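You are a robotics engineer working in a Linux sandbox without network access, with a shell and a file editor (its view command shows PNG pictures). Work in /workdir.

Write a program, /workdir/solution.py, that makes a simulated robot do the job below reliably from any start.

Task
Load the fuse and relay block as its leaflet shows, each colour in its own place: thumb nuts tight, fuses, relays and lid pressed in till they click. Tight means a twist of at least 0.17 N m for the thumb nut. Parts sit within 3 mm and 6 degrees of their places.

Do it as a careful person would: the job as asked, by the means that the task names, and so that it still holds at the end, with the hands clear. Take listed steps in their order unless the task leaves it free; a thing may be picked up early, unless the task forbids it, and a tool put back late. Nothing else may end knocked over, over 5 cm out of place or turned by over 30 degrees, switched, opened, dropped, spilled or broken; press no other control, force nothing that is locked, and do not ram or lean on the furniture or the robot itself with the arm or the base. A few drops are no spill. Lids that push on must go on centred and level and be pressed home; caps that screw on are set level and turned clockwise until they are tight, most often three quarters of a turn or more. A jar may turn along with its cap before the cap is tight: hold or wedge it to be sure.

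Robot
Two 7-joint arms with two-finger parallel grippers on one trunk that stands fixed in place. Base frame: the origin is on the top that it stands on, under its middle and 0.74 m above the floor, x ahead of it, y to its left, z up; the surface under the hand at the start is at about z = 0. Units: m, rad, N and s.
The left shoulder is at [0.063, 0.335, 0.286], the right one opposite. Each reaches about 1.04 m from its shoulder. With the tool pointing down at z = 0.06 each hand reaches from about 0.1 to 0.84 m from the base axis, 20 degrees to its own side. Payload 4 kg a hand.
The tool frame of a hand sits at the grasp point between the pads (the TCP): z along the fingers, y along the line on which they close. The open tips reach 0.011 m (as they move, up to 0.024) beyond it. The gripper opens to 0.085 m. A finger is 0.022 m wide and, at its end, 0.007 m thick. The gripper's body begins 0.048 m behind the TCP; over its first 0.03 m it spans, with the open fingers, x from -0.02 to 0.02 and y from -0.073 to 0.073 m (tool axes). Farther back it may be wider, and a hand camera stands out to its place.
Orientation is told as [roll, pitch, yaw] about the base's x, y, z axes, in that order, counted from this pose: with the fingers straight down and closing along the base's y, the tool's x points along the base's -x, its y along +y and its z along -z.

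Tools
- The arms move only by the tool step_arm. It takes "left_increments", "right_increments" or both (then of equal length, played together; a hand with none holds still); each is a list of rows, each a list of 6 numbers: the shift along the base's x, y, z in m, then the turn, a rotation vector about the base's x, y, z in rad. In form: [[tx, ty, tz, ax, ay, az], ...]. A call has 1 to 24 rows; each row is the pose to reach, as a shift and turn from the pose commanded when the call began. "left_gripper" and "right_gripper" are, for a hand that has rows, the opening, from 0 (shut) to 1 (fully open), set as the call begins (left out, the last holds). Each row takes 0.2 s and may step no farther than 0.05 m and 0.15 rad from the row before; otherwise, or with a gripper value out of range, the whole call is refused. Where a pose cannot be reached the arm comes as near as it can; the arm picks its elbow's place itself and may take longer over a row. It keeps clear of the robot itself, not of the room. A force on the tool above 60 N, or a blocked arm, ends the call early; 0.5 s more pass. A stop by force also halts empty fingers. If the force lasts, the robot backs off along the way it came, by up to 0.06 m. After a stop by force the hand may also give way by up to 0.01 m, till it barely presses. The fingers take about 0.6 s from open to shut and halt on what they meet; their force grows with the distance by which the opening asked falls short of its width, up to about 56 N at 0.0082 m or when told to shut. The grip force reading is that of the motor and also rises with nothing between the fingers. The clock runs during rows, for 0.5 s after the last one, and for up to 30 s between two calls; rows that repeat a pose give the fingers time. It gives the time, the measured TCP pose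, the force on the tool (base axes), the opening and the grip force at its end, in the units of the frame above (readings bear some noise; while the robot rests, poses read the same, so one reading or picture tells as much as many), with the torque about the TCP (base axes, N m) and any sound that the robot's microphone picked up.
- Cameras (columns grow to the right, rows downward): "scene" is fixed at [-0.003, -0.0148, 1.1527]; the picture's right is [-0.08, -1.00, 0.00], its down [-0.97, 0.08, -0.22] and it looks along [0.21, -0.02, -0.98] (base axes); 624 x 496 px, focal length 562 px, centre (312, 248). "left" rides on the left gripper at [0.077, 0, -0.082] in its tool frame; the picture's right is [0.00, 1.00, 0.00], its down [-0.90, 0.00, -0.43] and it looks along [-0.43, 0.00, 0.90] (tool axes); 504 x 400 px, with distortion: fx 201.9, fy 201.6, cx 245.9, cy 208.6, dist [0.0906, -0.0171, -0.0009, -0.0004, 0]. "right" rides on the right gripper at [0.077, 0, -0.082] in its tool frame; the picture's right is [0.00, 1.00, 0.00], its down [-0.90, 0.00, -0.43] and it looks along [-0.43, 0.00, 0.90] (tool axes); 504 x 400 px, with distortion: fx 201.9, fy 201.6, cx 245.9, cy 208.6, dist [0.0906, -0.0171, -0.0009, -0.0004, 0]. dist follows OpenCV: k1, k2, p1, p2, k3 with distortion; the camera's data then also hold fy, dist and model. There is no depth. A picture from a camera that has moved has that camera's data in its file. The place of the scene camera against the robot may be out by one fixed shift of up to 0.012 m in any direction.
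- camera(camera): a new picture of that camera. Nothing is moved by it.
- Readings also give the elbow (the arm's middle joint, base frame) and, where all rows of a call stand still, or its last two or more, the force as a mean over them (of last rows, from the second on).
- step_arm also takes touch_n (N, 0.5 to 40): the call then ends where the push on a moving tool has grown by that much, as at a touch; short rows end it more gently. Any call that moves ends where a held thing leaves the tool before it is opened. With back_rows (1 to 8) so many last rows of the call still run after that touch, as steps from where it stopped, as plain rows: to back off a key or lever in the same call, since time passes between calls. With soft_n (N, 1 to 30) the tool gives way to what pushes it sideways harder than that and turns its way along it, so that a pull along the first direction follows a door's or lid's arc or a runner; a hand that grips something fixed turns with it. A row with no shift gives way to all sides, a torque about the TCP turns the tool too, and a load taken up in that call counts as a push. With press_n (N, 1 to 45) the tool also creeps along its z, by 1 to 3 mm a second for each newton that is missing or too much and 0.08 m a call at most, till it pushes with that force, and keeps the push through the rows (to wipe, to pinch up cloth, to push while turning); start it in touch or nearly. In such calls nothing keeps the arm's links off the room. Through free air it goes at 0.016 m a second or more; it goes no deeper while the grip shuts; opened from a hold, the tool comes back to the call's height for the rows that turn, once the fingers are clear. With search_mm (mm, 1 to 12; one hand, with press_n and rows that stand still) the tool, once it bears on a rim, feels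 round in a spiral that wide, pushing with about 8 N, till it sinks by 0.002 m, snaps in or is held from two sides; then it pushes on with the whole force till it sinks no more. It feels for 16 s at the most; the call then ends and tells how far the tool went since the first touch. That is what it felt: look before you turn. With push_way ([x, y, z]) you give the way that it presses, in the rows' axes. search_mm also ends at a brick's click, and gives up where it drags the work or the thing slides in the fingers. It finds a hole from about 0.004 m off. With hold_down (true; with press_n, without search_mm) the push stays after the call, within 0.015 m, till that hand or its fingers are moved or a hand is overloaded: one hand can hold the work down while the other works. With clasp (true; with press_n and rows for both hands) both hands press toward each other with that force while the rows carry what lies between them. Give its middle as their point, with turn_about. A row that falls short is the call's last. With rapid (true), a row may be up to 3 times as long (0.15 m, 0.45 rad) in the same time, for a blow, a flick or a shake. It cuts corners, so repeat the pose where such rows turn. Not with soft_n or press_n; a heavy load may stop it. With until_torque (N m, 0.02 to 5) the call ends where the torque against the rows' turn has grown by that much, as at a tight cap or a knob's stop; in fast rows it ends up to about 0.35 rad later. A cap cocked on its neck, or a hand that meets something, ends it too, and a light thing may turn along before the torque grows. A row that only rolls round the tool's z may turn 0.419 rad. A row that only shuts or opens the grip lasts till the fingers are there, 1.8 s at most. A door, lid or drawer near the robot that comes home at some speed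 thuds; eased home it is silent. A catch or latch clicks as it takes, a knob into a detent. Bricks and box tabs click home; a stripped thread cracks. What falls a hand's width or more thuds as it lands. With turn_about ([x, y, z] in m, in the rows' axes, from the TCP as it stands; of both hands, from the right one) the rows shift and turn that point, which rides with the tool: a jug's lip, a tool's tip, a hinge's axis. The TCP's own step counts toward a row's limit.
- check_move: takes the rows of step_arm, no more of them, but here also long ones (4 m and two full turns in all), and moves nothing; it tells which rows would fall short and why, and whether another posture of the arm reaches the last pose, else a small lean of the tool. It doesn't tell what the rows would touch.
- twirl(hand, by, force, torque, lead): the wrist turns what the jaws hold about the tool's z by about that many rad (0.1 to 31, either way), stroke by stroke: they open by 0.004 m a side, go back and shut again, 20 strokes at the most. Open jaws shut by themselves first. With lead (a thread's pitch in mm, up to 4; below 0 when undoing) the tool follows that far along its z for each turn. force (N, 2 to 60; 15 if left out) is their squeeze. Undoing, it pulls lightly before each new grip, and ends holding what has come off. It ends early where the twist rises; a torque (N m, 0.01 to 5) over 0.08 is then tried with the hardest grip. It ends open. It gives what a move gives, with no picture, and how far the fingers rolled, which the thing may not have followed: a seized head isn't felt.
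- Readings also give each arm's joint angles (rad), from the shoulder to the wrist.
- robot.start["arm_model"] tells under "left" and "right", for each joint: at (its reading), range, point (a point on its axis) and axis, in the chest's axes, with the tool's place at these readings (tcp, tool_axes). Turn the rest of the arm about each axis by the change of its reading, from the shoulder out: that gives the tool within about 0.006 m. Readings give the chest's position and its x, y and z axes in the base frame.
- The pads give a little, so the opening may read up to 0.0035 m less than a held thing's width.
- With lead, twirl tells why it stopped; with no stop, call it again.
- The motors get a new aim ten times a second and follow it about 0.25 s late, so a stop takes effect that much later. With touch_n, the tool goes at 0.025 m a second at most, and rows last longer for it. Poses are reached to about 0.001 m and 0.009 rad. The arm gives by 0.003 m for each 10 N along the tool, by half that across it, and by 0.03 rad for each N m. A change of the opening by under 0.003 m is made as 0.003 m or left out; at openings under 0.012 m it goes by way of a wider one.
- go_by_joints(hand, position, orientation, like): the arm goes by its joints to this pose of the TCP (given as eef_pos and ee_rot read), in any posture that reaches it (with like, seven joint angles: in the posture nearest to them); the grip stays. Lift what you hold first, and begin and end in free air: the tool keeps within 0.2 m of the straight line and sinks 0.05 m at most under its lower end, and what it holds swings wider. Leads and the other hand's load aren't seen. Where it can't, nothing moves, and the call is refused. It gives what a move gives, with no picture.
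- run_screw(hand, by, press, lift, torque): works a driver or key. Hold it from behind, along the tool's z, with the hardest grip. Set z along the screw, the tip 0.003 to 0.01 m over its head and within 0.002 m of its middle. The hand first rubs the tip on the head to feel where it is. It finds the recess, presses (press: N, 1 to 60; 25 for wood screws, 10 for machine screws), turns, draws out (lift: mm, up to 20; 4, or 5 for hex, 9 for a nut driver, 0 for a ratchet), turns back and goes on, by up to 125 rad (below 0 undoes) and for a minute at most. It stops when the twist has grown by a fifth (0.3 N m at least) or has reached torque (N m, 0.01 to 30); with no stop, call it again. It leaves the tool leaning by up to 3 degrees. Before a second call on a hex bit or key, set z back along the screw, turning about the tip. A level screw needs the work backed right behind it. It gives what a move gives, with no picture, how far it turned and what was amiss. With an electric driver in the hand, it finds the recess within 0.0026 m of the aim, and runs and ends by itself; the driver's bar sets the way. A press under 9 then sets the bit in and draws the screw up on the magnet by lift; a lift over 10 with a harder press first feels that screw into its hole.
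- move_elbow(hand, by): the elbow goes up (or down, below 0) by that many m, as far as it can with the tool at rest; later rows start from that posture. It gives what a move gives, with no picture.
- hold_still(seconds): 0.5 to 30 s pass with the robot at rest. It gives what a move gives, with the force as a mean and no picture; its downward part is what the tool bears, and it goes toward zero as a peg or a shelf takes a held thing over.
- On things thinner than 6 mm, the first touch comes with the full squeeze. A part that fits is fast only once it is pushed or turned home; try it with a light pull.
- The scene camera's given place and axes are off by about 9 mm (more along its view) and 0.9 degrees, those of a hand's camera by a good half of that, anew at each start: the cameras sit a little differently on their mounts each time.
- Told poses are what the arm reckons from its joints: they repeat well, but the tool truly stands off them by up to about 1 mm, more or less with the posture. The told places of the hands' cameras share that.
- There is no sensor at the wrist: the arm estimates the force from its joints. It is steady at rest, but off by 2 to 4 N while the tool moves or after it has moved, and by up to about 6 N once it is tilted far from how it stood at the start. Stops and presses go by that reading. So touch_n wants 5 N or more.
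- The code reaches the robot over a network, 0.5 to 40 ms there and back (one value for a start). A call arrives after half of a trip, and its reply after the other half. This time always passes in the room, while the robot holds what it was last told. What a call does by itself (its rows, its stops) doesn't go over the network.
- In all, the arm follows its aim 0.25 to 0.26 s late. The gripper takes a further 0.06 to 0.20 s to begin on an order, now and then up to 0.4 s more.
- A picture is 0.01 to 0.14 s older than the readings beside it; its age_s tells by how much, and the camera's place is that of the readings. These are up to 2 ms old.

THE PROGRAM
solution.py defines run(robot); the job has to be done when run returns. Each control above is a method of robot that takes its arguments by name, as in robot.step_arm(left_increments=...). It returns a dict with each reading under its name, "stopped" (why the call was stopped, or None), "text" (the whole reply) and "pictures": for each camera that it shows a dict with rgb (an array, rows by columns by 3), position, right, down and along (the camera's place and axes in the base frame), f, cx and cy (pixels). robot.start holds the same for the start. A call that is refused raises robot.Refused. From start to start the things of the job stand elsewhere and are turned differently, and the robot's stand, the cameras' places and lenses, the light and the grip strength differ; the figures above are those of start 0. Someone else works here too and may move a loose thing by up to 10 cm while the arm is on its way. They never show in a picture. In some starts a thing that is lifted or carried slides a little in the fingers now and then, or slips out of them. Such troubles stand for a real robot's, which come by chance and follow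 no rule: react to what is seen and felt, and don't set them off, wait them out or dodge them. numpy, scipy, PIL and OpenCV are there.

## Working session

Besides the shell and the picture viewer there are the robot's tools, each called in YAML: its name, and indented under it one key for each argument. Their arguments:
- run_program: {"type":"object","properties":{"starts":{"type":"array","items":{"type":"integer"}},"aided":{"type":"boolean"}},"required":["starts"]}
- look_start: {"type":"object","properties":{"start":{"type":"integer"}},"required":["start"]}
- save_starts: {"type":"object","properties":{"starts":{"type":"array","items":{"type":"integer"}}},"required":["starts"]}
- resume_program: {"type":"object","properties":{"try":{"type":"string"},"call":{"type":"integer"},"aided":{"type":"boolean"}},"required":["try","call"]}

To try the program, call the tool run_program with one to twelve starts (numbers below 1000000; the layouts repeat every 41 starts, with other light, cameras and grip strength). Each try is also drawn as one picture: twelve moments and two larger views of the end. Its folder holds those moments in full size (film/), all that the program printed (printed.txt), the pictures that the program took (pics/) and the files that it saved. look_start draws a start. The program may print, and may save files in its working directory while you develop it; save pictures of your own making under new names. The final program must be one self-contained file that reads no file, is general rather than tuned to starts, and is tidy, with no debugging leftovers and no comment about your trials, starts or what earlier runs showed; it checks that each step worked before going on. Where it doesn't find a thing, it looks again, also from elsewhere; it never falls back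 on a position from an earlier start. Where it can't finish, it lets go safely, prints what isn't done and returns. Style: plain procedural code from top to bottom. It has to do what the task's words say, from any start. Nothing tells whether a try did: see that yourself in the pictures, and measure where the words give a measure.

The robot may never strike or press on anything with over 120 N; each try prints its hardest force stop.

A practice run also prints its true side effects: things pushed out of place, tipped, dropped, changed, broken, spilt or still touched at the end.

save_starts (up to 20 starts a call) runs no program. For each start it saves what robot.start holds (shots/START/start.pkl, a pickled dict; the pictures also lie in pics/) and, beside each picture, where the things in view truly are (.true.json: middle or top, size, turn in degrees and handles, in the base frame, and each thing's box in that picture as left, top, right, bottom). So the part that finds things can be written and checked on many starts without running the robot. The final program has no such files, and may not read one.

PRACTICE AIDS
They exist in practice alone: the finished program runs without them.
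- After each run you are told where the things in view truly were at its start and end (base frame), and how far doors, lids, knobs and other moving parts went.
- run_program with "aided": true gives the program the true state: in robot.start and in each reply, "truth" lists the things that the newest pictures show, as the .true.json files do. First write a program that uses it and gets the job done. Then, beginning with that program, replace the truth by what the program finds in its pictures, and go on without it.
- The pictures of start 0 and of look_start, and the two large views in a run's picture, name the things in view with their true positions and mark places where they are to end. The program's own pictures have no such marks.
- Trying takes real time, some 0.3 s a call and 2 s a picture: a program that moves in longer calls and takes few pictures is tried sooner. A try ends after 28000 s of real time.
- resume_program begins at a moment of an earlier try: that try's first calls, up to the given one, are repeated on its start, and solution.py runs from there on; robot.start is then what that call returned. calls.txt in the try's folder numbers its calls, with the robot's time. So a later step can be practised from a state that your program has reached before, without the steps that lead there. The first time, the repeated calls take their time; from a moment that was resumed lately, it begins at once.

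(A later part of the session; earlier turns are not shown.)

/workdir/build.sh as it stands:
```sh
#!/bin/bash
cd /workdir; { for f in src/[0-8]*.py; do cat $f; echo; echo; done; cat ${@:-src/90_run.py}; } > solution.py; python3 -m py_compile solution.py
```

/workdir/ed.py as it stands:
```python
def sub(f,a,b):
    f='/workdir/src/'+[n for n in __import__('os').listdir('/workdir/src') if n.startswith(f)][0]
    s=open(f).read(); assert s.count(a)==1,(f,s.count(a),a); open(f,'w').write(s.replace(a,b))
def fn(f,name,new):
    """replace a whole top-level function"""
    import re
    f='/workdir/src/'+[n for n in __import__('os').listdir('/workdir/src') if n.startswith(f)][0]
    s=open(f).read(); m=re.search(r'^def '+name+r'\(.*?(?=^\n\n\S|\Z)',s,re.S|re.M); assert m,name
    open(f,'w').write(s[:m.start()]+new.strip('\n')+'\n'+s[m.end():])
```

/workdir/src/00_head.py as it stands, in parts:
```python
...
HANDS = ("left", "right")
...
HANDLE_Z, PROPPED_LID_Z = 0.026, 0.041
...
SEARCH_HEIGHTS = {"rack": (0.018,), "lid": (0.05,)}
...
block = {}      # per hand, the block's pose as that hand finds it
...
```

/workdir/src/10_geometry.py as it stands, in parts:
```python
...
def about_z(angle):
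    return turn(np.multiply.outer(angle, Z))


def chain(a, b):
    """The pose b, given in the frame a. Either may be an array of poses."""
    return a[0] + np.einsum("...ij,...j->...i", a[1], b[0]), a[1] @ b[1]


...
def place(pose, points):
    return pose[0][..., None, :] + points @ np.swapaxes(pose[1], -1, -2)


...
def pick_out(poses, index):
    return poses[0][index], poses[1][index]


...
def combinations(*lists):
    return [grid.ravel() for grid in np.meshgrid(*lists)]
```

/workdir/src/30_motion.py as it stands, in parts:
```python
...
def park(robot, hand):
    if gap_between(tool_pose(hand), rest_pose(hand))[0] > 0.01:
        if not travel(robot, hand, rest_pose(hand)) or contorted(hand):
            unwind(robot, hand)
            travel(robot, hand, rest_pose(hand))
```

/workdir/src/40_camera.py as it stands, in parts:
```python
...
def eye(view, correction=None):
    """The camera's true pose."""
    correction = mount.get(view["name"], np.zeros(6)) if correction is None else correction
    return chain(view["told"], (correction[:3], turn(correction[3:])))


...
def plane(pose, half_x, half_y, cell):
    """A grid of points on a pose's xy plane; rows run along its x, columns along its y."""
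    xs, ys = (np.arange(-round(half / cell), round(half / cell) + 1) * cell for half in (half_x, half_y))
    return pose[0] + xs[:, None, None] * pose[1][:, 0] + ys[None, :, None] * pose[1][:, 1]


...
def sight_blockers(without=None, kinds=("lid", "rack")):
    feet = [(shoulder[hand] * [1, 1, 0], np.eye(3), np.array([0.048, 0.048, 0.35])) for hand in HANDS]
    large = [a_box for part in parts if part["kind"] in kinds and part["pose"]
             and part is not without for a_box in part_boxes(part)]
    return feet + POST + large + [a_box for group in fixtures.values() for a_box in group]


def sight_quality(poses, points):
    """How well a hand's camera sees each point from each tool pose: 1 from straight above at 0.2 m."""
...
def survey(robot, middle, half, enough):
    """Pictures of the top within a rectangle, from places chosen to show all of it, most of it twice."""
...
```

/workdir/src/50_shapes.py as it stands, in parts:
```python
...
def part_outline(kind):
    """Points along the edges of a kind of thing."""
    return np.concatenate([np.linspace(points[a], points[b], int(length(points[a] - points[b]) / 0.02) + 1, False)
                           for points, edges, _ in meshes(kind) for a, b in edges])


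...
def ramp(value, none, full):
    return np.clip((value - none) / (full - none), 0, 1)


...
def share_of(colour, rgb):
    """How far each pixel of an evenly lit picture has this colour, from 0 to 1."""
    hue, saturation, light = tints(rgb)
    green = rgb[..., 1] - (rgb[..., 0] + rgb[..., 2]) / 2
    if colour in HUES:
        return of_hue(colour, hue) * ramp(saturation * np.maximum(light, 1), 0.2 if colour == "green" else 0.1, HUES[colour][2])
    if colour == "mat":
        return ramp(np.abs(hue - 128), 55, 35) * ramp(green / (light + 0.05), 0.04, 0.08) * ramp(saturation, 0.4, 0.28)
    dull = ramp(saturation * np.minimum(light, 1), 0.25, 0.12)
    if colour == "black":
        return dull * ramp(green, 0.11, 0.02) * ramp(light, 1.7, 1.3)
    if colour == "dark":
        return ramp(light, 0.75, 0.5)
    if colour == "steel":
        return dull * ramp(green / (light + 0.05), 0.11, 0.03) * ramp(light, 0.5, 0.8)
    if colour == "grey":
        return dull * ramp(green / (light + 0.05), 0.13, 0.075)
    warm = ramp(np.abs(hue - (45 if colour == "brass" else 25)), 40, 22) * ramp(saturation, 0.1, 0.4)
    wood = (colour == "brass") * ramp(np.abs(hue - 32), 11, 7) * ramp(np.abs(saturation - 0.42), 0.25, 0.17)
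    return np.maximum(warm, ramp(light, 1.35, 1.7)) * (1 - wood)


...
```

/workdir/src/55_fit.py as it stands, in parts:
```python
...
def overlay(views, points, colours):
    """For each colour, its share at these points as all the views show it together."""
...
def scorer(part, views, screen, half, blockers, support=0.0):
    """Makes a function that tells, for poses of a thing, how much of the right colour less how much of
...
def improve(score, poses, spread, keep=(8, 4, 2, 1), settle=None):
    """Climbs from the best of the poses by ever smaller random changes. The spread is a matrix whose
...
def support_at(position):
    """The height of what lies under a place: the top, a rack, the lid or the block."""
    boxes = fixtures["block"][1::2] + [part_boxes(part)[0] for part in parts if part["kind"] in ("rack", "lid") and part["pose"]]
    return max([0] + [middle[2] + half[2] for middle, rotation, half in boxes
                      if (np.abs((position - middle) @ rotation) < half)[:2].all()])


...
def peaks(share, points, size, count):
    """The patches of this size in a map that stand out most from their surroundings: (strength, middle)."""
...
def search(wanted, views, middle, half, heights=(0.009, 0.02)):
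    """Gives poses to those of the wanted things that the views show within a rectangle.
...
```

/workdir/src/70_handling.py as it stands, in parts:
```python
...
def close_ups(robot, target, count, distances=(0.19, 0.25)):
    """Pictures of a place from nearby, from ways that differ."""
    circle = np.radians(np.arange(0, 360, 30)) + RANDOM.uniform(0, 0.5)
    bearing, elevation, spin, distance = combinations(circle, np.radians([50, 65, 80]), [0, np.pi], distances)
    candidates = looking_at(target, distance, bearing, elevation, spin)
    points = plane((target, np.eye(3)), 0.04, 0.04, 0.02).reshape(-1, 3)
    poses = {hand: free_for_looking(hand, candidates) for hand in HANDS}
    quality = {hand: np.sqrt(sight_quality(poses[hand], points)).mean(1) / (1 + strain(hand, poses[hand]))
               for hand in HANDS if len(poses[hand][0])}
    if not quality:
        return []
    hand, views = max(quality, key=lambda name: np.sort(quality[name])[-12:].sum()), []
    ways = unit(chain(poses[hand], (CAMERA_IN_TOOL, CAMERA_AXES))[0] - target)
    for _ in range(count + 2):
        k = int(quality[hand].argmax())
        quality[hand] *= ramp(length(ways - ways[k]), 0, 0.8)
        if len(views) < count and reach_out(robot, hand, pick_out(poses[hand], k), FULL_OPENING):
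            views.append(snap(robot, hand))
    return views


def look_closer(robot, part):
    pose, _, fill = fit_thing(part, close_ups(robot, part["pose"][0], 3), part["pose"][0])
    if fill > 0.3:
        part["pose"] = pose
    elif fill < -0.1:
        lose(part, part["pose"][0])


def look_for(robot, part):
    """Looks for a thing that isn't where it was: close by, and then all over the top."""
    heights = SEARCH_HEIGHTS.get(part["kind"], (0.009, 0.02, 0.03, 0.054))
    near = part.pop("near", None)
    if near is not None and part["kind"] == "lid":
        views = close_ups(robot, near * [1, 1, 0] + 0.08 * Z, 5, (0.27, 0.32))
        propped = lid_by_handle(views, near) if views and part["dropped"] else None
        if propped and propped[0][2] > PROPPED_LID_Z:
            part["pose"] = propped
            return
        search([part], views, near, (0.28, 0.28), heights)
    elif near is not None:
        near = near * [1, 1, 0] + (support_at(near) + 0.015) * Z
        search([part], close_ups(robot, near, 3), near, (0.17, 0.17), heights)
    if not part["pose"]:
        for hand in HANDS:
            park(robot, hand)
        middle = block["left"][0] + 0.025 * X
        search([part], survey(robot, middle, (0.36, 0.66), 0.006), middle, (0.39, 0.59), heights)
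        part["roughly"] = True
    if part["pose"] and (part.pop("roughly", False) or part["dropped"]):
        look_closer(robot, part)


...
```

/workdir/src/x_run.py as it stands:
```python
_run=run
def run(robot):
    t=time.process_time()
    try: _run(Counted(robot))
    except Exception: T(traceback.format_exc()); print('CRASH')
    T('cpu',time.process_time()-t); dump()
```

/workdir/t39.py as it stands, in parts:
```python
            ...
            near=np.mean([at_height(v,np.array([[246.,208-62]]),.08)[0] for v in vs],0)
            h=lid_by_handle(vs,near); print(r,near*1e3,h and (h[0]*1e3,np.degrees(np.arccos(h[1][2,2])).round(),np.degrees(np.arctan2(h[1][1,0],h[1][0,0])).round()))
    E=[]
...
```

```bash
cd /workdir; python3 - <<'E'
from ed import *
fn('55','lid_by_handle','''
def lid_by_handle(part, views, near):
    """The pose of a lid that may lie tilted, as its dark handle tells it; None if no handle with a lid round it is seen."""
    grids = [plane((near * [1, 1, 0] + height * Z, np.eye(3)), 0.18, 0.18, 0.003) for height in np.arange(0.06, 0.15, 0.02)]
    spots = [peak for points in grids for peak in peaks(overlay(views, points, ["dark"])["dark"], points, 0.015, 3)]
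    yaw, along = combinations(np.arange(12) * np.pi / 12, [-0.02, 0, 0.02])
    found = [(0.5, None)]
    for _, spot in sorted(spots, key=lambda peak: -peak[0])[:12]:
        score = scorer({"kind": "handle", "colour": "dark"}, views, (spot, np.eye(3)), 0.09, sight_blockers())
        handle, _, fill = improve(score, (spot + along[:, None] * (about_z(yaw) @ Y), about_z(yaw)),
                                  np.diag([0.004, 0.004, 0.006, 0.15, 0.15, 0.1]), (8, 4, 2, 1, 1))
        pose = chain(handle, (-HANDLE_Z * Z, np.eye(3)))
        if fill > 0.2 and pose[1][2, 2] > 0.6 and place(pose, part_outline("lid"))[:, 2].min() > -0.03:
            right, area = scorer(part, views, (pose[0], np.eye(3)), 0.25, sight_blockers())(pick_out(pose, None))
            found.append((fill + right[0] / area[0], pose))
            print('      ',pose[0]*1e3,round(fill,2),round(right[0]/area[0],2))
    return max(found, key=lambda entry: entry[0])[1]
''')
E
sed -i 's/lid_by_handle(vs,near)/lid_by_handle(dict(kind="lid",colour="grey"),vs,near)/; /^    E=\[\]/,$d' t39.py; python3 t39.py | awk '/^      /{k=$0; sub(/\[.*\]/,"",k); s=s " |" k; next} {print $0; print "        " s; s=""}' | sed 's/np.float64//g; s/  */ /g' | cut -c1-230
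```

```text
== ramp 0.75 0.5
 
029 [344.9 87. 80. ] (array([420.5, 125.4, 60.5]), (25.0), (104.0))
 | 0.5 0.45 | 0.5 0.45 | 0.51 0.44 | 0.5 0.44 | 0.5 0.45 | 0.5 0.45 | 0.47 0.44
030 [414.5 216.5 80. ] (array([421.6, 192.3, 67.5]), (32.0), (112.0))
 | 0.48 0.58
031 [368.8 164.3 80. ] (array([403.9, 156.3, 63. ]), (26.0), (122.0))
 | 0.39 0.49 | 0.41 0.49 | 0.4 0.49
031 [400.3 158.8 80. ] (array([403.5, 156.8, 61.9]), (27.0), (121.0))
 | 0.48 0.55 | 0.47 0.54 | 0.48 0.55 | 0.48 0.55
031 [415.7 378.3 80. ] None
 | 0.22 -0.26
031 [421.3 378.6 80. ] None
 | 0.55 -0.11
032 [334.9 80.8 80. ] (array([396.6, 141.4, 60.4]), (25.0), (129.0))
 | 0.47 0.43 | 0.47 0.43 | 0.48 0.44 | 0.48 0.43 | 0.47 0.43 | 0.46 0.44 | 0.47 0.43
032 [376. 377.6 80. ] None
 
033 [354.6 127.4 80. ] (array([398.3, 116.2, 64.7]), (25.0), (108.0))
 | 0.52 0.32 | 0.51 0.4 | 0.53 0.32 | 0.34 -0.21
033 [376.1 378. 80. ] None
 | 0.26 0.11
== ramp 0.82 0.57
 
029 [344.9 87. 80. ] (array([420.5, 124.6, 61.5]), (24.0), (105.0))
 | 0.72 0.45 | 0.74 0.45 | 0.71 0.45 | 0.73 0.45 | 0.73 0.45 | 0.73 0.45 | 0.72 0.45
030 [414.5 216.5 80. ] (array([423.1, 191.3, 67.8]), (30.0), (113.0))
 | 0.72 0.56 | 0.72 0.57 | 0.7 0.57
031 [368.8 164.3 80. ] (array([402.3, 158.1, 63.9]), (25.0), (121.0))
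 | 0.69 0.51 | 0.73 0.51 | 0.7 0.5
031 [400.3 158.8 80. ] (array([401.5, 155.7, 64.2]), (27.0), (121.0))
 | 0.72 0.54 | 0.7 0.51 | 0.72 0.54 | 0.69 0.5
031 [415.7 378.3 80. ] None
 | 0.3 -0.2
031 [421.3 378.6 80. ] None
 
032 [334.9 80.8 80. ] (array([399.2, 141.7, 60. ]), (22.0), (130.0))
 | 0.73 0.43 | 0.74 0.41 | 0.7 0.4 | 0.72 0.4 | 0.72 0.4 | 0.72 0.43 | 0.7 0.41 | 0.73 0.4
032 [376. 377.6 80. ] None
 
033 [354.6 127.4 80. ] (array([398.2, 117.8, 64.6]), (23.0), (106.0))
 | 0.76 0.29 | 0.73 0.41 | 0.77 0.29 | 0.73 0.44
033 [376.1 378. 80. ] None
 | 0.28 0.09
== ramp 0.9 0.65
 
029 [344.9 87. 80. ] (array([418.5, 125.2, 61.5]), (25.0), (105.0))
 | 0.86 0.45 | 0.86 0.44 | 0.85 0.45 | 0.81 0.39 | 0.75 0.41 | 0.76 0.41 | 0.82 0.42 | 0.25 -0.24
030 [414.5 216.5 80. ] (array([424.2, 193.1, 68. ]), (26.0), (112.0))
 | 0.72 0.53 | 0.87 0.56 | 0.84 0.56
031 [368.8 164.3 80. ] (array([403.3, 159.8, 64.8]), (22.0), (122.0))
 | 0.89 0.49 | 0.86 0.49 | 0.87 0.48
031 [400.3 158.8 80. ] (array([405.4, 158.2, 62. ]), (20.0), (122.0))
 | 0.85 0.53 | 0.87 0.52 | 0.24 -0.14 | 0.86 0.54 | 0.87 0.52
031 [415.7 378.3 80. ] (array([416. , 380.2, 34.2]), (4.0), (122.0))
 | 0.27 -0.15 | 0.36 0.8 | 0.38 0.79 | 0.37 0.81
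031 [421.3 378.6 80. ] (array([416.5, 378.1, 34.1]), (1.0), (123.0))
 | 0.41 0.85 | 0.42 0.85 | 0.25 -0.14 | 0.41 0.85
032 [334.9 80.8 80. ] (array([393.8, 136.9, 63.8]), (21.0), (131.0))
 | 0.86 0.41 | 0.9 0.41 | 0.87 0.4 | 0.89 0.42 | 0.89 0.41 | 0.86 0.41 | 0.87 0.41
032 [376. 377.6 80. ] (array([368.7, 387.1, 34.2]), (4.0), (30.0))
 | 0.3 0.78 | 0.32 0.81
033 [354.6 127.4 80. ] (array([395.9, 118.9, 65.7]), (23.0), (105.0))
 | 0.86 0.43 | 0.88 0.43 | 0.21 -0.17 | 0.88 0.44 | 0.87 0.43
033 [376.1 378. 80. ] (array([368.2, 385.7, 34.5]), (4.0), (30.0))
 | 0.33 0.8 | 0.33 0.79
```

```bash
cd /workdir; python3 - <<'E'
from ed import *
sub('55',"""            found.append((fill + right[0] / area[0], pose))
            print('      ',pose[0]*1e3,round(fill,2),round(right[0]/area[0],2))
""","""            found += [(fill + right[0] / area[0], pose)] * bool(right[0] > 0.2 * area[0])
""")
sub('55',"found = [(0.5, None)]","found = [(0, None)]")
sub('50','ramp(light, 0.75, 0.5)','ramp(light, 0.85, 0.6)')
fn('70','look_for','''
def look_for(robot, part):
    """Looks for a thing that isn't where it was: close by, and then all over the top."""
    heights = SEARCH_HEIGHTS.get(part["kind"], (0.009, 0.02, 0.03, 0.054))
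    near, unsure = part.pop("near", None), part["dropped"]
    if near is not None and part["kind"] == "lid":
        views = close_ups(robot, near * [1, 1, 0] + 0.08 * Z, 5, (0.27, 0.32))
        propped = lid_by_handle(part, views, near)
        if propped and propped[0][2] > PROPPED_LID_Z:
            part["pose"] = propped
        else:
            search([part], views, near, (0.28, 0.28), heights)
    elif near is not None:
        near = near * [1, 1, 0] + (support_at(near) + 0.015) * Z
        search([part], close_ups(robot, near, 3), near, (0.17, 0.17), heights)
    if not part["pose"]:
        for hand in HANDS:
            park(robot, hand)
        middle, unsure = block["left"][0] + 0.025 * X, True
        search([part], survey(robot, middle, (0.36, 0.66), 0.006), middle, (0.39, 0.59), heights)
    if part["pose"] and unsure and part["kind"] != "lid":
        look_closer(robot, part)
''')
sub('70','''np.sqrt(sight_quality(poses[hand], points)).mean(1) / (1''','''np.sqrt(sight_quality(poses[hand], points) + 1e-4).mean(1) / (1''')
E
grep -n "def overlay" -A16 src/55_fit.py | head -20; grep -n "views" src/70_handling.py
```

```text
46:def overlay(views, points, colours):
47-    """For each colour, its share at these points as all the views show it together."""
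48-    sums, total = {colour: 0 for colour in colours}, 1e-3
49-    for view in views:
50-        rgb, plain = sight_of(view, points, sight_blockers())
51-        weight = plain * np.clip(sharpness(view, points), 0, 0.7).astype(np.float32) ** 3
52-        weight *= 1 - 0.9 * glare(rgb)
53-        total = total + weight
54-        for colour in colours:
55-            share = share_of(colour, rgb) * weight
56-            if colour in ("black", "grey"):
57-                share[share > 0] *= ~grey_behind(view, points[share > 0], rgb[share > 0])
58-            sums[colour] = sums[colour] + share
59-    return {colour: sums[colour] / total for colour in colours}
60-
61-
62-def best_views(views, points, count, blockers):
26:    hand, views = max(quality, key=lambda name: np.sort(quality[name])[-12:].sum()), []
31:        if len(views) < count and reach_out(robot, hand, pick_out(poses[hand], k), FULL_OPENING):
32:            views.append(snap(robot, hand))
33:    return views
49:        views = close_ups(robot, near * [1, 1, 0] + 0.08 * Z, 5, (0.27, 0.32))
50:        propped = lid_by_handle(part, views, near)
54:            search([part], views, near, (0.28, 0.28), heights)
```

```bash
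cd /workdir; python3 - <<'E'
from ed import *
sub('55','''sums, total = {colour: 0 for colour in colours}, 1e-3''','''sums, total = dict.fromkeys(colours, np.zeros(points.shape[:-1], np.float32)), 1e-3''')
E
./build.sh src/90_run.py src/x_log.py src/x_run.py; df -h /workdir | tail -1
```

```text
/dev/vda        252G  5.9G   76G   8% /
```

run_program:
  starts: [62,63,64,65,66,67,68,70,71,72,73,74]
  aided: true

```text
start 62: the program ran to its end; ended at 141 s after 99 calls; force stops 0; side effects: none; picture: runs/034_start62/film.png
truly, at the start (base frame, m): main fuse middle [0.249, 0.41, 0.007], turned -148.0 degrees; maxi fuse middle [0.121, -0.24, 0.005], turned 78.0 degrees; maxi fuse middle [0.121, -0.185, 0.005], turned 10.0 degrees; maxi fuse middle [0.315, -0.378, 0.005], turned -134.0 degrees; maxi fuse middle [0.537, -0.285, 0.005], turned -136.0 degrees; maxi fuse middle [0.45, -0.096, 0.005], turned -92.0 degrees; maxi fuse middle [0.408, -0.396, 0.005], turned 53.0 degrees; maxi fuse middle [0.148, -0.058, 0.005], turned 35.0 degrees; maxi fuse middle [0.435, 0.025, 0.005], turned 106.0 degrees; plug-in relay middle [0.584, -0.209, 0.011], turned -163.0 degrees; plug-in relay middle [0.394, -0.116, 0.011], turned 86.0 degrees; plug-in relay middle [0.48, -0.041, 0.011], turned -119.0 degrees; plug-in relay middle [0.515, -0.376, 0.011], turned 39.0 degrees; plug-in relay middle [0.266, -0.086, 0.011], turned -124.0 degrees; plug-in relay middle [0.196, -0.401, 0.011], turned 56.0 degrees; thumb nut middle [0.174, 0.033, 0.013], turned 33.0 degrees
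truly, at the end (base frame, m): main fuse middle [0.249, 0.41, 0.007], turned -148.0 degrees; maxi fuse middle [0.121, -0.24, 0.005], turned 78.0 degrees; maxi fuse middle [0.121, -0.185, 0.005], turned 10.0 degrees; maxi fuse middle [0.315, -0.378, 0.005], turned -134.0 degrees; maxi fuse middle [0.537, -0.285, 0.005], turned -136.0 degrees; maxi fuse middle [0.45, -0.096, 0.005], turned -92.0 degrees; maxi fuse middle [0.408, -0.396, 0.005], turned 53.0 degrees; maxi fuse middle [0.148, -0.058, 0.005], turned 35.0 degrees; maxi fuse middle [0.435, 0.025, 0.005], turned 106.0 degrees; plug-in relay middle [0.584, -0.209, 0.011], turned -163.0 degrees; plug-in relay middle [0.394, -0.116, 0.011], turned 86.0 degrees; plug-in relay middle [0.48, -0.041, 0.011], turned -119.0 degrees; plug-in relay middle [0.515, -0.376, 0.011], turned 39.0 degrees; plug-in relay middle [0.266, -0.086, 0.011], turned -124.0 degrees; plug-in relay middle [0.196, -0.401, 0.011], turned 56.0 degrees; thumb nut middle [0.174, 0.033, 0.013], turned 33.0 degrees
The block was not found.
Not done: the whole job

start 63: the program ran to its end; ended at 2545 s after 1354 calls; force stops 0; side effects: none; picture: runs/034_start63/film.png
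truly, at the start (base frame, m): main fuse middle [0.4, 0.309, 0.007], turned -55.0 degrees; maxi fuse middle [0.539, -0.321, 0.005], turned 63.0 degrees; maxi fuse middle [0.202, 0.168, 0.005], turned -174.0 degrees; maxi fuse middle [0.283, -0.005, 0.005], turned -114.0 degrees; maxi fuse middle [0.159, 0.102, 0.005], turned -27.0 degrees; maxi fuse middle [0.388, -0.317, 0.005], turned -32.0 degrees; maxi fuse middle [0.447, 0.024, 0.005], turned -95.0 degrees; plug-in relay middle [0.617, -0.119, 0.011], turned -64.0 degrees; plug-in relay middle [0.468, -0.3, 0.011], turned 10.0 degrees; plug-in relay middle [0.218, 0.092, 0.011], turned -154.0 degrees; plug-in relay middle [0.463, 0.105, 0.011], turned -70.0 degrees; plug-in relay middle [0.546, -0.094, 0.011], turned 37.0 degrees; thumb nut middle [0.131, 0.466, 0.013], turned -174.0 degrees; thumb nut middle [0.182, 0.315, 0.013], turned 73.0 degrees; fuse block lid middle [0.349, 0.553, 0.036], turned 15.0 degrees; relay board middle [0.445, -0.14, 0.008], turned -90.0 degrees
truly, at the end (base frame, m): main fuse middle [0.376, 0.212, 0.059], turned -90.0 degrees; maxi fuse middle [0.32, 0.205, 0.041], turned -90.0 degrees; maxi fuse middle [0.32, 0.261, 0.041], turned -90.0 degrees; maxi fuse middle [0.274, 0.205, 0.041], turned -90.0 degrees; maxi fuse middle [0.274, 0.177, 0.041], turned -90.0 degrees; maxi fuse middle [0.274, 0.233, 0.041], turned -90.0 degrees; maxi fuse middle [0.32, 0.233, 0.042], turned -90.0 degrees; maxi fuse middle [0.274, 0.261, 0.042], turned -90.0 degrees; maxi fuse middle [0.32, 0.177, 0.041], turned -90.0 degrees; plug-in relay middle [0.276, 0.12, 0.046], turned -90.0 degrees; plug-in relay middle [0.374, 0.12, 0.046], turned 90.0 degrees; plug-in relay middle [0.325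, 0.121, 0.046], turned -90.0 degrees; plug-in relay middle [0.325, 0.07, 0.046], turned -90.0 degrees; plug-in relay middle [0.276, 0.07, 0.046], turned -90.0 degrees; plug-in relay middle [0.374, 0.07, 0.046], turned 90.0 degrees; thumb nut middle [0.377, 0.186, 0.066], turned -89.0 degrees
The block is loaded and its lid is on.

start 64: the program ran to its end; ended at 2265 s after 1351 calls; force stops 1, the hardest at 81 N; side effects: none; picture: runs/034_start64/film.png
truly, at the start (base frame, m): main fuse middle [0.166, 0.315, 0.007], turned -137.0 degrees; maxi fuse middle [0.132, -0.244, 0.005], turned 109.0 degrees; maxi fuse middle [0.194, -0.188, 0.005], turned -152.0 degrees; maxi fuse middle [0.563, -0.313, 0.005], turned -18.0 degrees; maxi fuse middle [0.454, -0.383, 0.005], turned 76.0 degrees; maxi fuse middle [0.349, -0.405, 0.005], turned 122.0 degrees; maxi fuse middle [0.404, -0.106, 0.005], turned -169.0 degrees; maxi fuse middle [0.483, 0.074, 0.005], turned -166.0 degrees; maxi fuse middle [0.122, -0.014, 0.005], turned 128.0 degrees; plug-in relay middle [0.467, 0.003, 0.011], turned -147.0 degrees; plug-in relay middle [0.476, -0.11, 0.011], turned 129.0 degrees; plug-in relay middle [0.153, -0.119, 0.011], turned -32.0 degrees; plug-in relay middle [0.323, -0.107, 0.011], turned -15.0 degrees; plug-in relay middle [0.601, -0.202, 0.011], turned 87.0 degrees; plug-in relay middle [0.542, -0.222, 0.011], turned 40.0 degrees; thumb nut middle [0.212, 0.187, 0.013], turned -103.0 degrees
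truly, at the end (base frame, m): main fuse middle [0.378, 0.111, 0.059], turned 90.0 degrees; maxi fuse middle [0.32, 0.105, 0.041], turned -90.0 degrees; maxi fuse middle [0.274, 0.133, 0.043], turned -90.0 degrees; maxi fuse middle [0.274, 0.105, 0.042], turned -90.0 degrees; maxi fuse middle [0.274, 0.077, 0.041], turned 90.0 degrees; maxi fuse middle [0.32, 0.161, 0.042], turned -90.0 degrees; maxi fuse middle [0.32, 0.133, 0.042], turned -90.0 degrees; maxi fuse middle [0.274, 0.161, 0.042], turned -90.0 degrees; maxi fuse middle [0.32, 0.077, 0.042], turned 90.0 degrees; plug-in relay middle [0.276, 0.02, 0.046], turned -90.0 degrees; plug-in relay middle [0.276, -0.03, 0.046], turned -90.0 degrees; plug-in relay middle [0.374, -0.03, 0.046], turned -90.0 degrees; plug-in relay middle [0.325, -0.03, 0.046], turned -90.0 degrees; plug-in relay middle [0.374, 0.02, 0.046], turned -90.0 degrees; plug-in relay middle [0.325, 0.02, 0.046], turned -90.0 degrees; thumb nut middle [0.377, 0.137, 0.066], turned -7.0 degrees
The block is loaded and its lid is on.

start 65: the program ran to its end; ended at 1808 s after 847 calls; force stops 0; side effects: none; picture: runs/034_start65/film.png
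truly, at the start (base frame, m): main fuse middle [0.189, 0.203, 0.007], turned -52.0 degrees; maxi fuse middle [0.127, -0.258, 0.005], turned 139.0 degrees; maxi fuse middle [0.133, -0.049, 0.005], turned -43.0 degrees; maxi fuse middle [0.61, -0.096, 0.005], turned -26.0 degrees; maxi fuse middle [0.472, 0.153, 0.005], turned -134.0 degrees; maxi fuse middle [0.14, 0.129, 0.005], turned 129.0 degrees; maxi fuse middle [0.066, -0.135, 0.005], turned 149.0 degrees; maxi fuse middle [0.215, -0.03, 0.005], turned 158.0 degrees; maxi fuse middle [0.56, -0.229, 0.005], turned -68.0 degrees; plug-in relay middle [0.143, -0.112, 0.011], turned -101.0 degrees; plug-in relay middle [0.155, 0.018, 0.011], turned -100.0 degrees; plug-in relay middle [0.237, 0.023, 0.011], turned -84.0 degrees; plug-in relay middle [0.544, -0.093, 0.011], turned -179.0 degrees; plug-in relay middle [0.427, 0.004, 0.011], turned 82.0 degrees; plug-in relay middle [0.466, 0.234, 0.011], turned -51.0 degrees; thumb nut middle [0.409, 0.325, 0.013], turned 147.0 degrees
truly, at the end (base frame, m): main fuse middle [0.377, 0.212, 0.059], turned 90.0 degrees; maxi fuse middle [0.32, 0.205, 0.041], turned -90.0 degrees; maxi fuse middle [0.274, 0.233, 0.042], turned -90.0 degrees; maxi fuse middle [0.274, 0.205, 0.042], turned -90.0 degrees; maxi fuse middle [0.32, 0.233, 0.043], turned -90.0 degrees; maxi fuse middle [0.32, 0.261, 0.042], turned -90.0 degrees; maxi fuse middle [0.274, 0.177, 0.042], turned -90.0 degrees; maxi fuse middle [0.274, 0.261, 0.042], turned -90.0 degrees; maxi fuse middle [0.32, 0.177, 0.042], turned -90.0 degrees; plug-in relay middle [0.276, 0.12, 0.046], turned -90.0 degrees; plug-in relay middle [0.276, 0.07, 0.047], turned -90.0 degrees; plug-in relay middle [0.325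, 0.12, 0.046], turned -90.0 degrees; plug-in relay middle [0.325, 0.07, 0.047], turned -90.0 degrees; plug-in relay middle [0.374, 0.12, 0.046], turned 90.0 degrees; plug-in relay middle [0.374, 0.07, 0.046], turned -90.0 degrees; thumb nut middle [0.377, 0.236, 0.066], turned 72.0 degrees
The block is loaded and its lid is on.

start 66: the program ran to its end; ended at 1733 s after 790 calls; force stops 0; side effects: none; picture: runs/034_start66/film.png
truly, at the start (base frame, m): main fuse middle [0.128, 0.05, 0.007], turned 6.0 degrees; maxi fuse middle [0.256, -0.29, 0.005], turned -33.0 degrees; maxi fuse middle [0.402, -0.303, 0.005], turned -7.0 degrees; maxi fuse middle [0.432, -0.249, 0.005], turned 159.0 degrees; maxi fuse middle [0.11, -0.177, 0.005], turned 125.0 degrees; maxi fuse middle [0.493, -0.251, 0.005], turned -2.0 degrees; maxi fuse middle [0.17, -0.444, 0.005], turned 68.0 degrees; maxi fuse middle [0.265, -0.602, 0.005], turned 65.0 degrees; maxi fuse middle [0.566, -0.447, 0.005], turned -126.0 degrees; plug-in relay middle [0.458, -0.014, 0.011], turned 59.0 degrees; plug-in relay middle [0.514, -0.587, 0.011], turned 160.0 degrees; plug-in relay middle [0.653, -0.452, 0.011], turned -32.0 degrees; plug-in relay middle [0.096, -0.249, 0.011], turned 63.0 degrees; plug-in relay middle [0.191, -0.299, 0.011], turned 56.0 degrees; thumb nut middle [0.178, -0.027, 0.013], turned -20.0 degrees; thumb nut middle [0.132, 0.258, 0.013], turned 121.0 degrees
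truly, at the end (base frame, m): main fuse middle [0.378, -0.088, 0.059], turned -90.0 degrees; maxi fuse middle [0.274, -0.039, 0.042], turned 90.0 degrees; maxi fuse middle [0.32, -0.039, 0.042], turned 90.0 degrees; maxi fuse middle [0.32, -0.123, 0.042], turned 90.0 degrees; maxi fuse middle [0.32, -0.067, 0.042], turned 90.0 degrees; maxi fuse middle [0.274, -0.067, 0.042], turned 90.0 degrees; maxi fuse middle [0.274, -0.123, 0.042], turned 90.0 degrees; maxi fuse middle [0.32, -0.095, 0.042], turned 90.0 degrees; maxi fuse middle [0.274, -0.095, 0.041], turned 90.0 degrees; plug-in relay middle [0.276, -0.18, 0.046], turned -90.0 degrees; plug-in relay middle [0.276, -0.23, 0.046], turned -90.0 degrees; plug-in relay middle [0.374, -0.23, 0.046], turned -90.0 degrees; plug-in relay middle [0.325, -0.23, 0.046], turned -90.0 degrees; plug-in relay middle [0.374, -0.18, 0.046], turned 90.0 degrees; plug-in relay middle [0.325, -0.18, 0.046], turned -90.0 degrees; thumb nut middle [0.377, -0.064, 0.066], turned 45.0 degrees
The block is loaded and its lid is on.

start 67: the program ran to its end; ended at 1746 s after 818 calls; force stops 0; side effects: none; picture: runs/034_start67/film.png
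truly, at the start (base frame, m): main fuse middle [0.209, 0.403, 0.007], turned 96.0 degrees; maxi fuse middle [0.606, -0.236, 0.005], turned 11.0 degrees; maxi fuse middle [0.552, -0.094, 0.005], turned 53.0 degrees; maxi fuse middle [0.165, 0.152, 0.005], turned 109.0 degrees; maxi fuse middle [0.492, 0.078, 0.005], turned -139.0 degrees; maxi fuse middle [0.16, 0.068, 0.005], turned 168.0 degrees; maxi fuse middle [0.223, 0.05, 0.005], turned -96.0 degrees; maxi fuse middle [0.085, -0.16, 0.005], turned 59.0 degrees; maxi fuse middle [0.215, -0.328, 0.005], turned -52.0 degrees; plug-in relay middle [0.452, 0.251, 0.011], turned 44.0 degrees; plug-in relay middle [0.382, -0.285, 0.011], turned -57.0 degrees; plug-in relay middle [0.629, -0.15, 0.011], turned -165.0 degrees; plug-in relay middle [0.144, -0.053, 0.011], turned -134.0 degrees; plug-in relay middle [0.223, -0.011, 0.011], turned -161.0 degrees; plug-in relay middle [0.431, 0.143, 0.011], turned 70.0 degrees; thumb nut middle [0.268, 0.348, 0.013], turned 13.0 degrees
truly, at the end (base frame, m): main fuse middle [0.377, 0.212, 0.059], turned 91.0 degrees; maxi fuse middle [0.32, 0.205, 0.042], turned -90.0 degrees; maxi fuse middle [0.274, 0.233, 0.041], turned -90.0 degrees; maxi fuse middle [0.274, 0.205, 0.042], turned -90.0 degrees; maxi fuse middle [0.32, 0.233, 0.042], turned -90.0 degrees; maxi fuse middle [0.32, 0.261, 0.042], turned -90.0 degrees; maxi fuse middle [0.274, 0.177, 0.042], turned -90.0 degrees; maxi fuse middle [0.274, 0.261, 0.042], turned -90.0 degrees; maxi fuse middle [0.32, 0.177, 0.042], turned -90.0 degrees; plug-in relay middle [0.325, 0.07, 0.046], turned -90.0 degrees; plug-in relay middle [0.374, 0.12, 0.046], turned 90.0 degrees; plug-in relay middle [0.374, 0.07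, 0.046], turned -90.0 degrees; plug-in relay middle [0.276, 0.12, 0.046], turned -90.0 degrees; plug-in relay middle [0.276, 0.07, 0.046], turned -90.0 degrees; plug-in relay middle [0.325, 0.12, 0.046], turned -90.0 degrees; thumb nut middle [0.377, 0.186, 0.066], turned -95.0 degrees
The block is loaded and its lid is on.

start 68: the program ran to its end; ended at 2269 s after 1117 calls; force stops 0; side effects: none; picture: runs/034_start68/film.png
truly, at the start (base frame, m): main fuse middle [0.183, 0.387, 0.007], turned 53.0 degrees; maxi fuse middle [0.23, -0.445, 0.005], turned -59.0 degrees; maxi fuse middle [0.519, -0.507, 0.005], turned 71.0 degrees; maxi fuse middle [0.179, 0.036, 0.005], turned -76.0 degrees; maxi fuse middle [0.163, -0.452, 0.005], turned 80.0 degrees; maxi fuse middle [0.421, -0.511, 0.005], turned -27.0 degrees; maxi fuse middle [0.551, -0.405, 0.005], turned 7.0 degrees; maxi fuse middle [0.119, -0.217, 0.005], turned -42.0 degrees; plug-in relay middle [0.612, -0.299, 0.011], turned -32.0 degrees; plug-in relay middle [0.216, -0.098, 0.011], turned 47.0 degrees; plug-in relay middle [0.183, -0.193, 0.011], turned 168.0 degrees; plug-in relay middle [0.152, -0.127, 0.011], turned 91.0 degrees; plug-in relay middle [0.352, -0.513, 0.011], turned 60.0 degrees; plug-in relay middle [0.462, -0.17, 0.011], turned -82.0 degrees; thumb nut middle [0.242, 0.263, 0.013], turned -9.0 degrees; thumb nut middle [0.282, 0.384, 0.013], turned -158.0 degrees
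truly, at the end (base frame, m): main fuse middle [0.377, 0.012, 0.059], turned 90.0 degrees; maxi fuse middle [0.32, 0.005, 0.042], turned 90.0 degrees; maxi fuse middle [0.32, 0.061, 0.041], turned 90.0 degrees; maxi fuse middle [0.274, 0.005, 0.042], turned -90.0 degrees; maxi fuse middle [0.32, 0.033, 0.042], turned -90.0 degrees; maxi fuse middle [0.274, 0.033, 0.042], turned -90.0 degrees; maxi fuse middle [0.274, -0.023, 0.042], turned 90.0 degrees; maxi fuse middle [0.274, 0.061, 0.041], turned -90.0 degrees; maxi fuse middle [0.32, -0.023, 0.041], turned 90.0 degrees; plug-in relay middle [0.325, -0.13, 0.046], turned -90.0 degrees; plug-in relay middle [0.276, -0.13, 0.046], turned -90.0 degrees; plug-in relay middle [0.374, -0.13, 0.046], turned 90.0 degrees; plug-in relay middle [0.276, -0.08, 0.046], turned -90.0 degrees; plug-in relay middle [0.374, -0.08, 0.046], turned -90.0 degrees; plug-in relay middle [0.325, -0.08, 0.046], turned -90.0 degrees; thumb nut middle [0.377, 0.036, 0.066], turned 155.0 degrees
The block is loaded and its lid is on.

start 70: the program ran to its end; ended at 2230 s after 1121 calls; force stops 0; side effects: none; picture: runs/034_start70/film.png
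truly, at the start (base frame, m): main fuse middle [0.193, 0.242, 0.007], turned 178.0 degrees; maxi fuse middle [0.554, -0.234, 0.005], turned -129.0 degrees; maxi fuse middle [0.268, -0.086, 0.005], turned -132.0 degrees; maxi fuse middle [0.45, -0.048, 0.005], turned 147.0 degrees; maxi fuse middle [0.194, 0.103, 0.005], turned 163.0 degrees; maxi fuse middle [0.196, -0.03, 0.005], turned 11.0 degrees; maxi fuse middle [0.174, -0.103, 0.005], turned 147.0 degrees; maxi fuse middle [0.05, -0.134, 0.005], turned 8.0 degrees; maxi fuse middle [0.112, 0.034, 0.005], turned 110.0 degrees; plug-in relay middle [0.381, -0.099, 0.011], turned -72.0 degrees; plug-in relay middle [0.431, 0.036, 0.011], turned 178.0 degrees; plug-in relay middle [0.393, -0.443, 0.011], turned 124.0 degrees; plug-in relay middle [0.53, -0.373, 0.011], turned 12.0 degrees; plug-in relay middle [0.447, -0.112, 0.011], turned -72.0 degrees; plug-in relay middle [0.209, -0.397, 0.011], turned 117.0 degrees; thumb nut middle [0.089, 0.104, 0.013], turned -1.0 degrees
truly, at the end (base frame, m): main fuse middle [0.377, 0.11, 0.059], turned -90.0 degrees; maxi fuse middle [0.274, 0.161, 0.041], turned -90.0 degrees; maxi fuse middle [0.274, 0.133, 0.042], turned -90.0 degrees; maxi fuse middle [0.32, 0.077, 0.041], turned 90.0 degrees; maxi fuse middle [0.32, 0.133, 0.042], turned -90.0 degrees; maxi fuse middle [0.32, 0.161, 0.041], turned -90.0 degrees; maxi fuse middle [0.274, 0.077, 0.042], turned -90.0 degrees; maxi fuse middle [0.32, 0.105, 0.041], turned -90.0 degrees; maxi fuse middle [0.274, 0.105, 0.041], turned -90.0 degrees; plug-in relay middle [0.276, 0.02, 0.046], turned -90.0 degrees; plug-in relay middle [0.276, -0.03, 0.046], turned -90.0 degrees; plug-in relay middle [0.374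, -0.03, 0.046], turned 90.0 degrees; plug-in relay middle [0.325, -0.03, 0.046], turned -90.0 degrees; plug-in relay middle [0.374, 0.02, 0.046], turned -90.0 degrees; plug-in relay middle [0.325, 0.02, 0.046], turned -90.0 degrees; thumb nut middle [0.377, 0.086, 0.066], turned -114.0 degrees
The block is loaded and its lid is on.

start 71: the program ran to its end; ended at 2271 s after 1064 calls; force stops 0; side effects: none; picture: runs/034_start71/film.png
truly, at the start (base frame, m): main fuse middle [0.083, -0.113, 0.007], turned -58.0 degrees; maxi fuse middle [0.155, -0.631, 0.005], turned -104.0 degrees; maxi fuse middle [0.383, -0.294, 0.005], turned -41.0 degrees; maxi fuse middle [0.362, -0.114, 0.005], turned -140.0 degrees; maxi fuse middle [0.222, -0.582, 0.005], turned 27.0 degrees; maxi fuse middle [0.055, -0.426, 0.005], turned -95.0 degrees; maxi fuse middle [0.089, -0.185, 0.005], turned 140.0 degrees; maxi fuse middle [0.138, -0.287, 0.005], turned -144.0 degrees; maxi fuse middle [0.02, -0.179, 0.005], turned -11.0 degrees; plug-in relay middle [0.337, -0.047, 0.011], turned 89.0 degrees; plug-in relay middle [0.382, -0.222, 0.011], turned 180.0 degrees; plug-in relay middle [0.498, -0.448, 0.011], turned -18.0 degrees; plug-in relay middle [0.435, -0.499, 0.011], turned 173.0 degrees; plug-in relay middle [0.472, -0.574, 0.011], turned -93.0 degrees; plug-in relay middle [0.344, -0.62, 0.011], turned -10.0 degrees; thumb nut middle [0.171, 0.22, 0.013], turned -158.0 degrees
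truly, at the end (base frame, m): main fuse middle [0.276, -0.088, 0.059], turned -90.0 degrees; maxi fuse middle [0.22, -0.095, 0.041], turned -90.0 degrees; maxi fuse middle [0.22, -0.039, 0.042], turned 90.0 degrees; maxi fuse middle [0.362, -0.114, 0.005], turned -140.0 degrees; maxi fuse middle [0.222, -0.582, 0.005], turned 27.0 degrees; maxi fuse middle [0.055, -0.426, 0.005], turned -95.0 degrees; maxi fuse middle [0.22, -0.067, 0.042], turned -90.0 degrees; maxi fuse middle [0.138, -0.287, 0.005], turned -144.0 degrees; maxi fuse middle [0.22, -0.123, 0.042], turned -90.0 degrees; plug-in relay middle [0.337, -0.047, 0.011], turned 89.0 degrees; plug-in relay middle [0.382, -0.222, 0.011], turned 180.0 degrees; plug-in relay middle [0.498, -0.448, 0.011], turned -18.0 degrees; plug-in relay middle [0.435, -0.499, 0.011], turned 173.0 degrees; plug-in relay middle [0.472, -0.574, 0.011], turned -93.0 degrees; plug-in relay middle [0.344, -0.62, 0.011], turned -10.0 degrees; thumb nut middle [0.277, -0.064, 0.066], turned 118.0 degrees
Not done: red fuse, green fuse, yellow fuse, blue fuse, black relay, purple relay, purple relay, teal relay, teal relay, black relay, grey lid

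start 72: the program ran to its end; ended at 1686 s after 786 calls; force stops 0; side effects: none; picture: runs/034_start72/film.png
truly, at the start (base frame, m): main fuse middle [0.161, -0.022, 0.007], turned 105.0 degrees; maxi fuse middle [0.241, -0.331, 0.005], turned 33.0 degrees; maxi fuse middle [0.185, -0.243, 0.005], turned 180.0 degrees; maxi fuse middle [0.353, -0.618, 0.005], turned 19.0 degrees; maxi fuse middle [0.554, -0.42, 0.005], turned 106.0 degrees; maxi fuse middle [0.64, -0.491, 0.005], turned -49.0 degrees; maxi fuse middle [0.414, -0.563, 0.005], turned 168.0 degrees; maxi fuse middle [0.304, -0.287, 0.008], turned -156.0 degrees; plug-in relay middle [0.095, -0.559, 0.011], turned 69.0 degrees; plug-in relay middle [0.156, -0.364, 0.011], turned -59.0 degrees; plug-in relay middle [0.47, -0.21, 0.011], turned -21.0 degrees; plug-in relay middle [0.153, -0.183, 0.011], turned 3.0 degrees; plug-in relay middle [0.438, -0.632, 0.011], turned -24.0 degrees; plug-in relay middle [0.462, -0.293, 0.011], turned 2.0 degrees; thumb nut middle [0.218, 0.069, 0.013], turned 17.0 degrees; thumb nut middle [0.351, 0.263, 0.013], turned -64.0 degrees
truly, at the end (base frame, m): main fuse middle [0.377, -0.088, 0.059], turned 90.0 degrees; maxi fuse middle [0.274, -0.039, 0.041], turned -90.0 degrees; maxi fuse middle [0.274, -0.067, 0.042], turned 90.0 degrees; maxi fuse middle [0.32, -0.123, 0.042], turned 90.0 degrees; maxi fuse middle [0.32, -0.067, 0.041], turned 90.0 degrees; maxi fuse middle [0.32, -0.039, 0.042], turned 90.0 degrees; maxi fuse middle [0.274, -0.123, 0.042], turned 90.0 degrees; maxi fuse middle [0.32, -0.095, 0.042], turned 90.0 degrees; maxi fuse middle [0.274, -0.095, 0.042], turned 90.0 degrees; plug-in relay middle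 [0.325, -0.23, 0.046], turned -90.0 degrees; plug-in relay middle [0.276, -0.23, 0.046], turned -90.0 degrees; plug-in relay middle [0.325, -0.179, 0.046], turned -90.0 degrees; plug-in relay middle [0.276, -0.18, 0.046], turned -90.0 degrees; plug-in relay middle [0.374, -0.18, 0.047], turned -90.0 degrees; plug-in relay middle [0.374, -0.229, 0.046], turned -90.0 degrees; thumb nut middle [0.377, -0.063, 0.066], turned 27.0 degrees
The block is loaded and its lid is on.

start 73: the program ran to its end; ended at 1860 s after 852 calls; force stops 0; side effects: none; picture: runs/034_start73/film.png
truly, at the start (base frame, m): main fuse middle [0.197, 0.173, 0.007], turned -97.0 degrees; maxi fuse middle [0.185, 0.0, 0.005], turned -109.0 degrees; maxi fuse middle [0.121, -0.224, 0.005], turned 174.0 degrees; maxi fuse middle [0.326, -0.213, 0.005], turned 2.0 degrees; maxi fuse middle [0.457, -0.139, 0.005], turned -99.0 degrees; maxi fuse middle [0.189, -0.438, 0.005], turned 6.0 degrees; maxi fuse middle [0.568, -0.299, 0.005], turned -46.0 degrees; maxi fuse middle [0.399, -0.186, 0.005], turned -33.0 degrees; maxi fuse middle [0.196, -0.085, 0.005], turned -93.0 degrees; plug-in relay middle [0.428, 0.048, 0.011], turned 3.0 degrees; plug-in relay middle [0.259, -0.211, 0.011], turned 105.0 degrees; plug-in relay middle [0.478, -0.075, 0.011], turned -153.0 degrees; plug-in relay middle [0.099, -0.161, 0.011], turned 91.0 degrees; plug-in relay middle [0.615, -0.448, 0.011], turned 138.0 degrees; plug-in relay middle [0.451, -0.553, 0.011], turned -126.0 degrees; thumb nut middle [0.362, 0.172, 0.013], turned -108.0 degrees
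truly, at the end (base frame, m): main fuse middle [0.377, 0.01, 0.059], turned 90.0 degrees; maxi fuse middle [0.32, 0.005, 0.041], turned 90.0 degrees; maxi fuse middle [0.274, 0.033, 0.042], turned -90.0 degrees; maxi fuse middle [0.32, -0.023, 0.041], turned 90.0 degrees; maxi fuse middle [0.32, 0.033, 0.042], turned -90.0 degrees; maxi fuse middle [0.32, 0.061, 0.042], turned -90.0 degrees; maxi fuse middle [0.274, -0.023, 0.042], turned 90.0 degrees; maxi fuse middle [0.274, 0.061, 0.041], turned 90.0 degrees; maxi fuse middle [0.274, 0.005, 0.042], turned -90.0 degrees; plug-in relay middle [0.325, -0.13, 0.046], turned -90.0 degrees; plug-in relay middle [0.374, -0.08, 0.046], turned 90.0 degrees; plug-in relay middle [0.374, -0.13, 0.046], turned 90.0 degrees; plug-in relay middle [0.276, -0.08, 0.047], turned -90.0 degrees; plug-in relay middle [0.276, -0.13, 0.046], turned -90.0 degrees; plug-in relay middle [0.325, -0.08, 0.046], turned -90.0 degrees; thumb nut middle [0.377, -0.014, 0.066], turned -45.0 degrees
The block is loaded and its lid is on.

start 74: the program ran to its end; ended at 1771 s after 825 calls; force stops 0; side effects: none; picture: runs/034_start74/film.png
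truly, at the start (base frame, m): main fuse middle [0.236, 0.366, 0.007], turned 10.0 degrees; maxi fuse middle [0.308, -0.087, 0.007], turned -158.0 degrees; maxi fuse middle [0.397, -0.389, 0.005], turned 136.0 degrees; maxi fuse middle [0.613, -0.341, 0.005], turned 63.0 degrees; maxi fuse middle [0.451, 0.09, 0.005], turned -140.0 degrees; maxi fuse middle [0.438, 0.001, 0.005], turned 142.0 degrees; maxi fuse middle [0.049, -0.124, 0.005], turned 170.0 degrees; maxi fuse middle [0.52, -0.408, 0.005], turned 147.0 degrees; maxi fuse middle [0.206, 0.011, 0.005], turned 12.0 degrees; plug-in relay middle [0.125, 0.039, 0.011], turned 171.0 degrees; plug-in relay middle [0.595, -0.216, 0.011], turned -42.0 degrees; plug-in relay middle [0.169, -0.39, 0.011], turned -91.0 degrees; plug-in relay middle [0.072, -0.197, 0.011], turned 69.0 degrees; plug-in relay middle [0.2, -0.095, 0.011], turned 120.0 degrees; plug-in relay middle [0.449, -0.096, 0.011], turned 111.0 degrees; thumb nut middle [0.16, 0.231, 0.013], turned 89.0 degrees
truly, at the end (base frame, m): main fuse middle [0.376, 0.112, 0.059], turned 90.0 degrees; maxi fuse middle [0.274, 0.161, 0.041], turned -90.0 degrees; maxi fuse middle [0.32, 0.161, 0.042], turned -90.0 degrees; maxi fuse middle [0.32, 0.077, 0.041], turned 90.0 degrees; maxi fuse middle [0.274, 0.077, 0.042], turned -90.0 degrees; maxi fuse middle [0.274, 0.133, 0.041], turned -90.0 degrees; maxi fuse middle [0.32, 0.133, 0.042], turned -90.0 degrees; maxi fuse middle [0.32, 0.105, 0.041], turned -90.0 degrees; maxi fuse middle [0.274, 0.105, 0.042], turned -90.0 degrees; plug-in relay middle [0.276, 0.02, 0.046], turned -90.0 degrees; plug-in relay middle [0.374, 0.02, 0.046], turned 90.0 degrees; plug-in relay middle [0.325, 0.02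, 0.046], turned -90.0 degrees; plug-in relay middle [0.325, -0.03, 0.046], turned -90.0 degrees; plug-in relay middle [0.276, -0.03, 0.046], turned -90.0 degrees; plug-in relay middle [0.374, -0.03, 0.046], turned -90.0 degrees; thumb nut middle [0.377, 0.086, 0.066], turned 41.0 degrees
The block is loaded and its lid is on.
```

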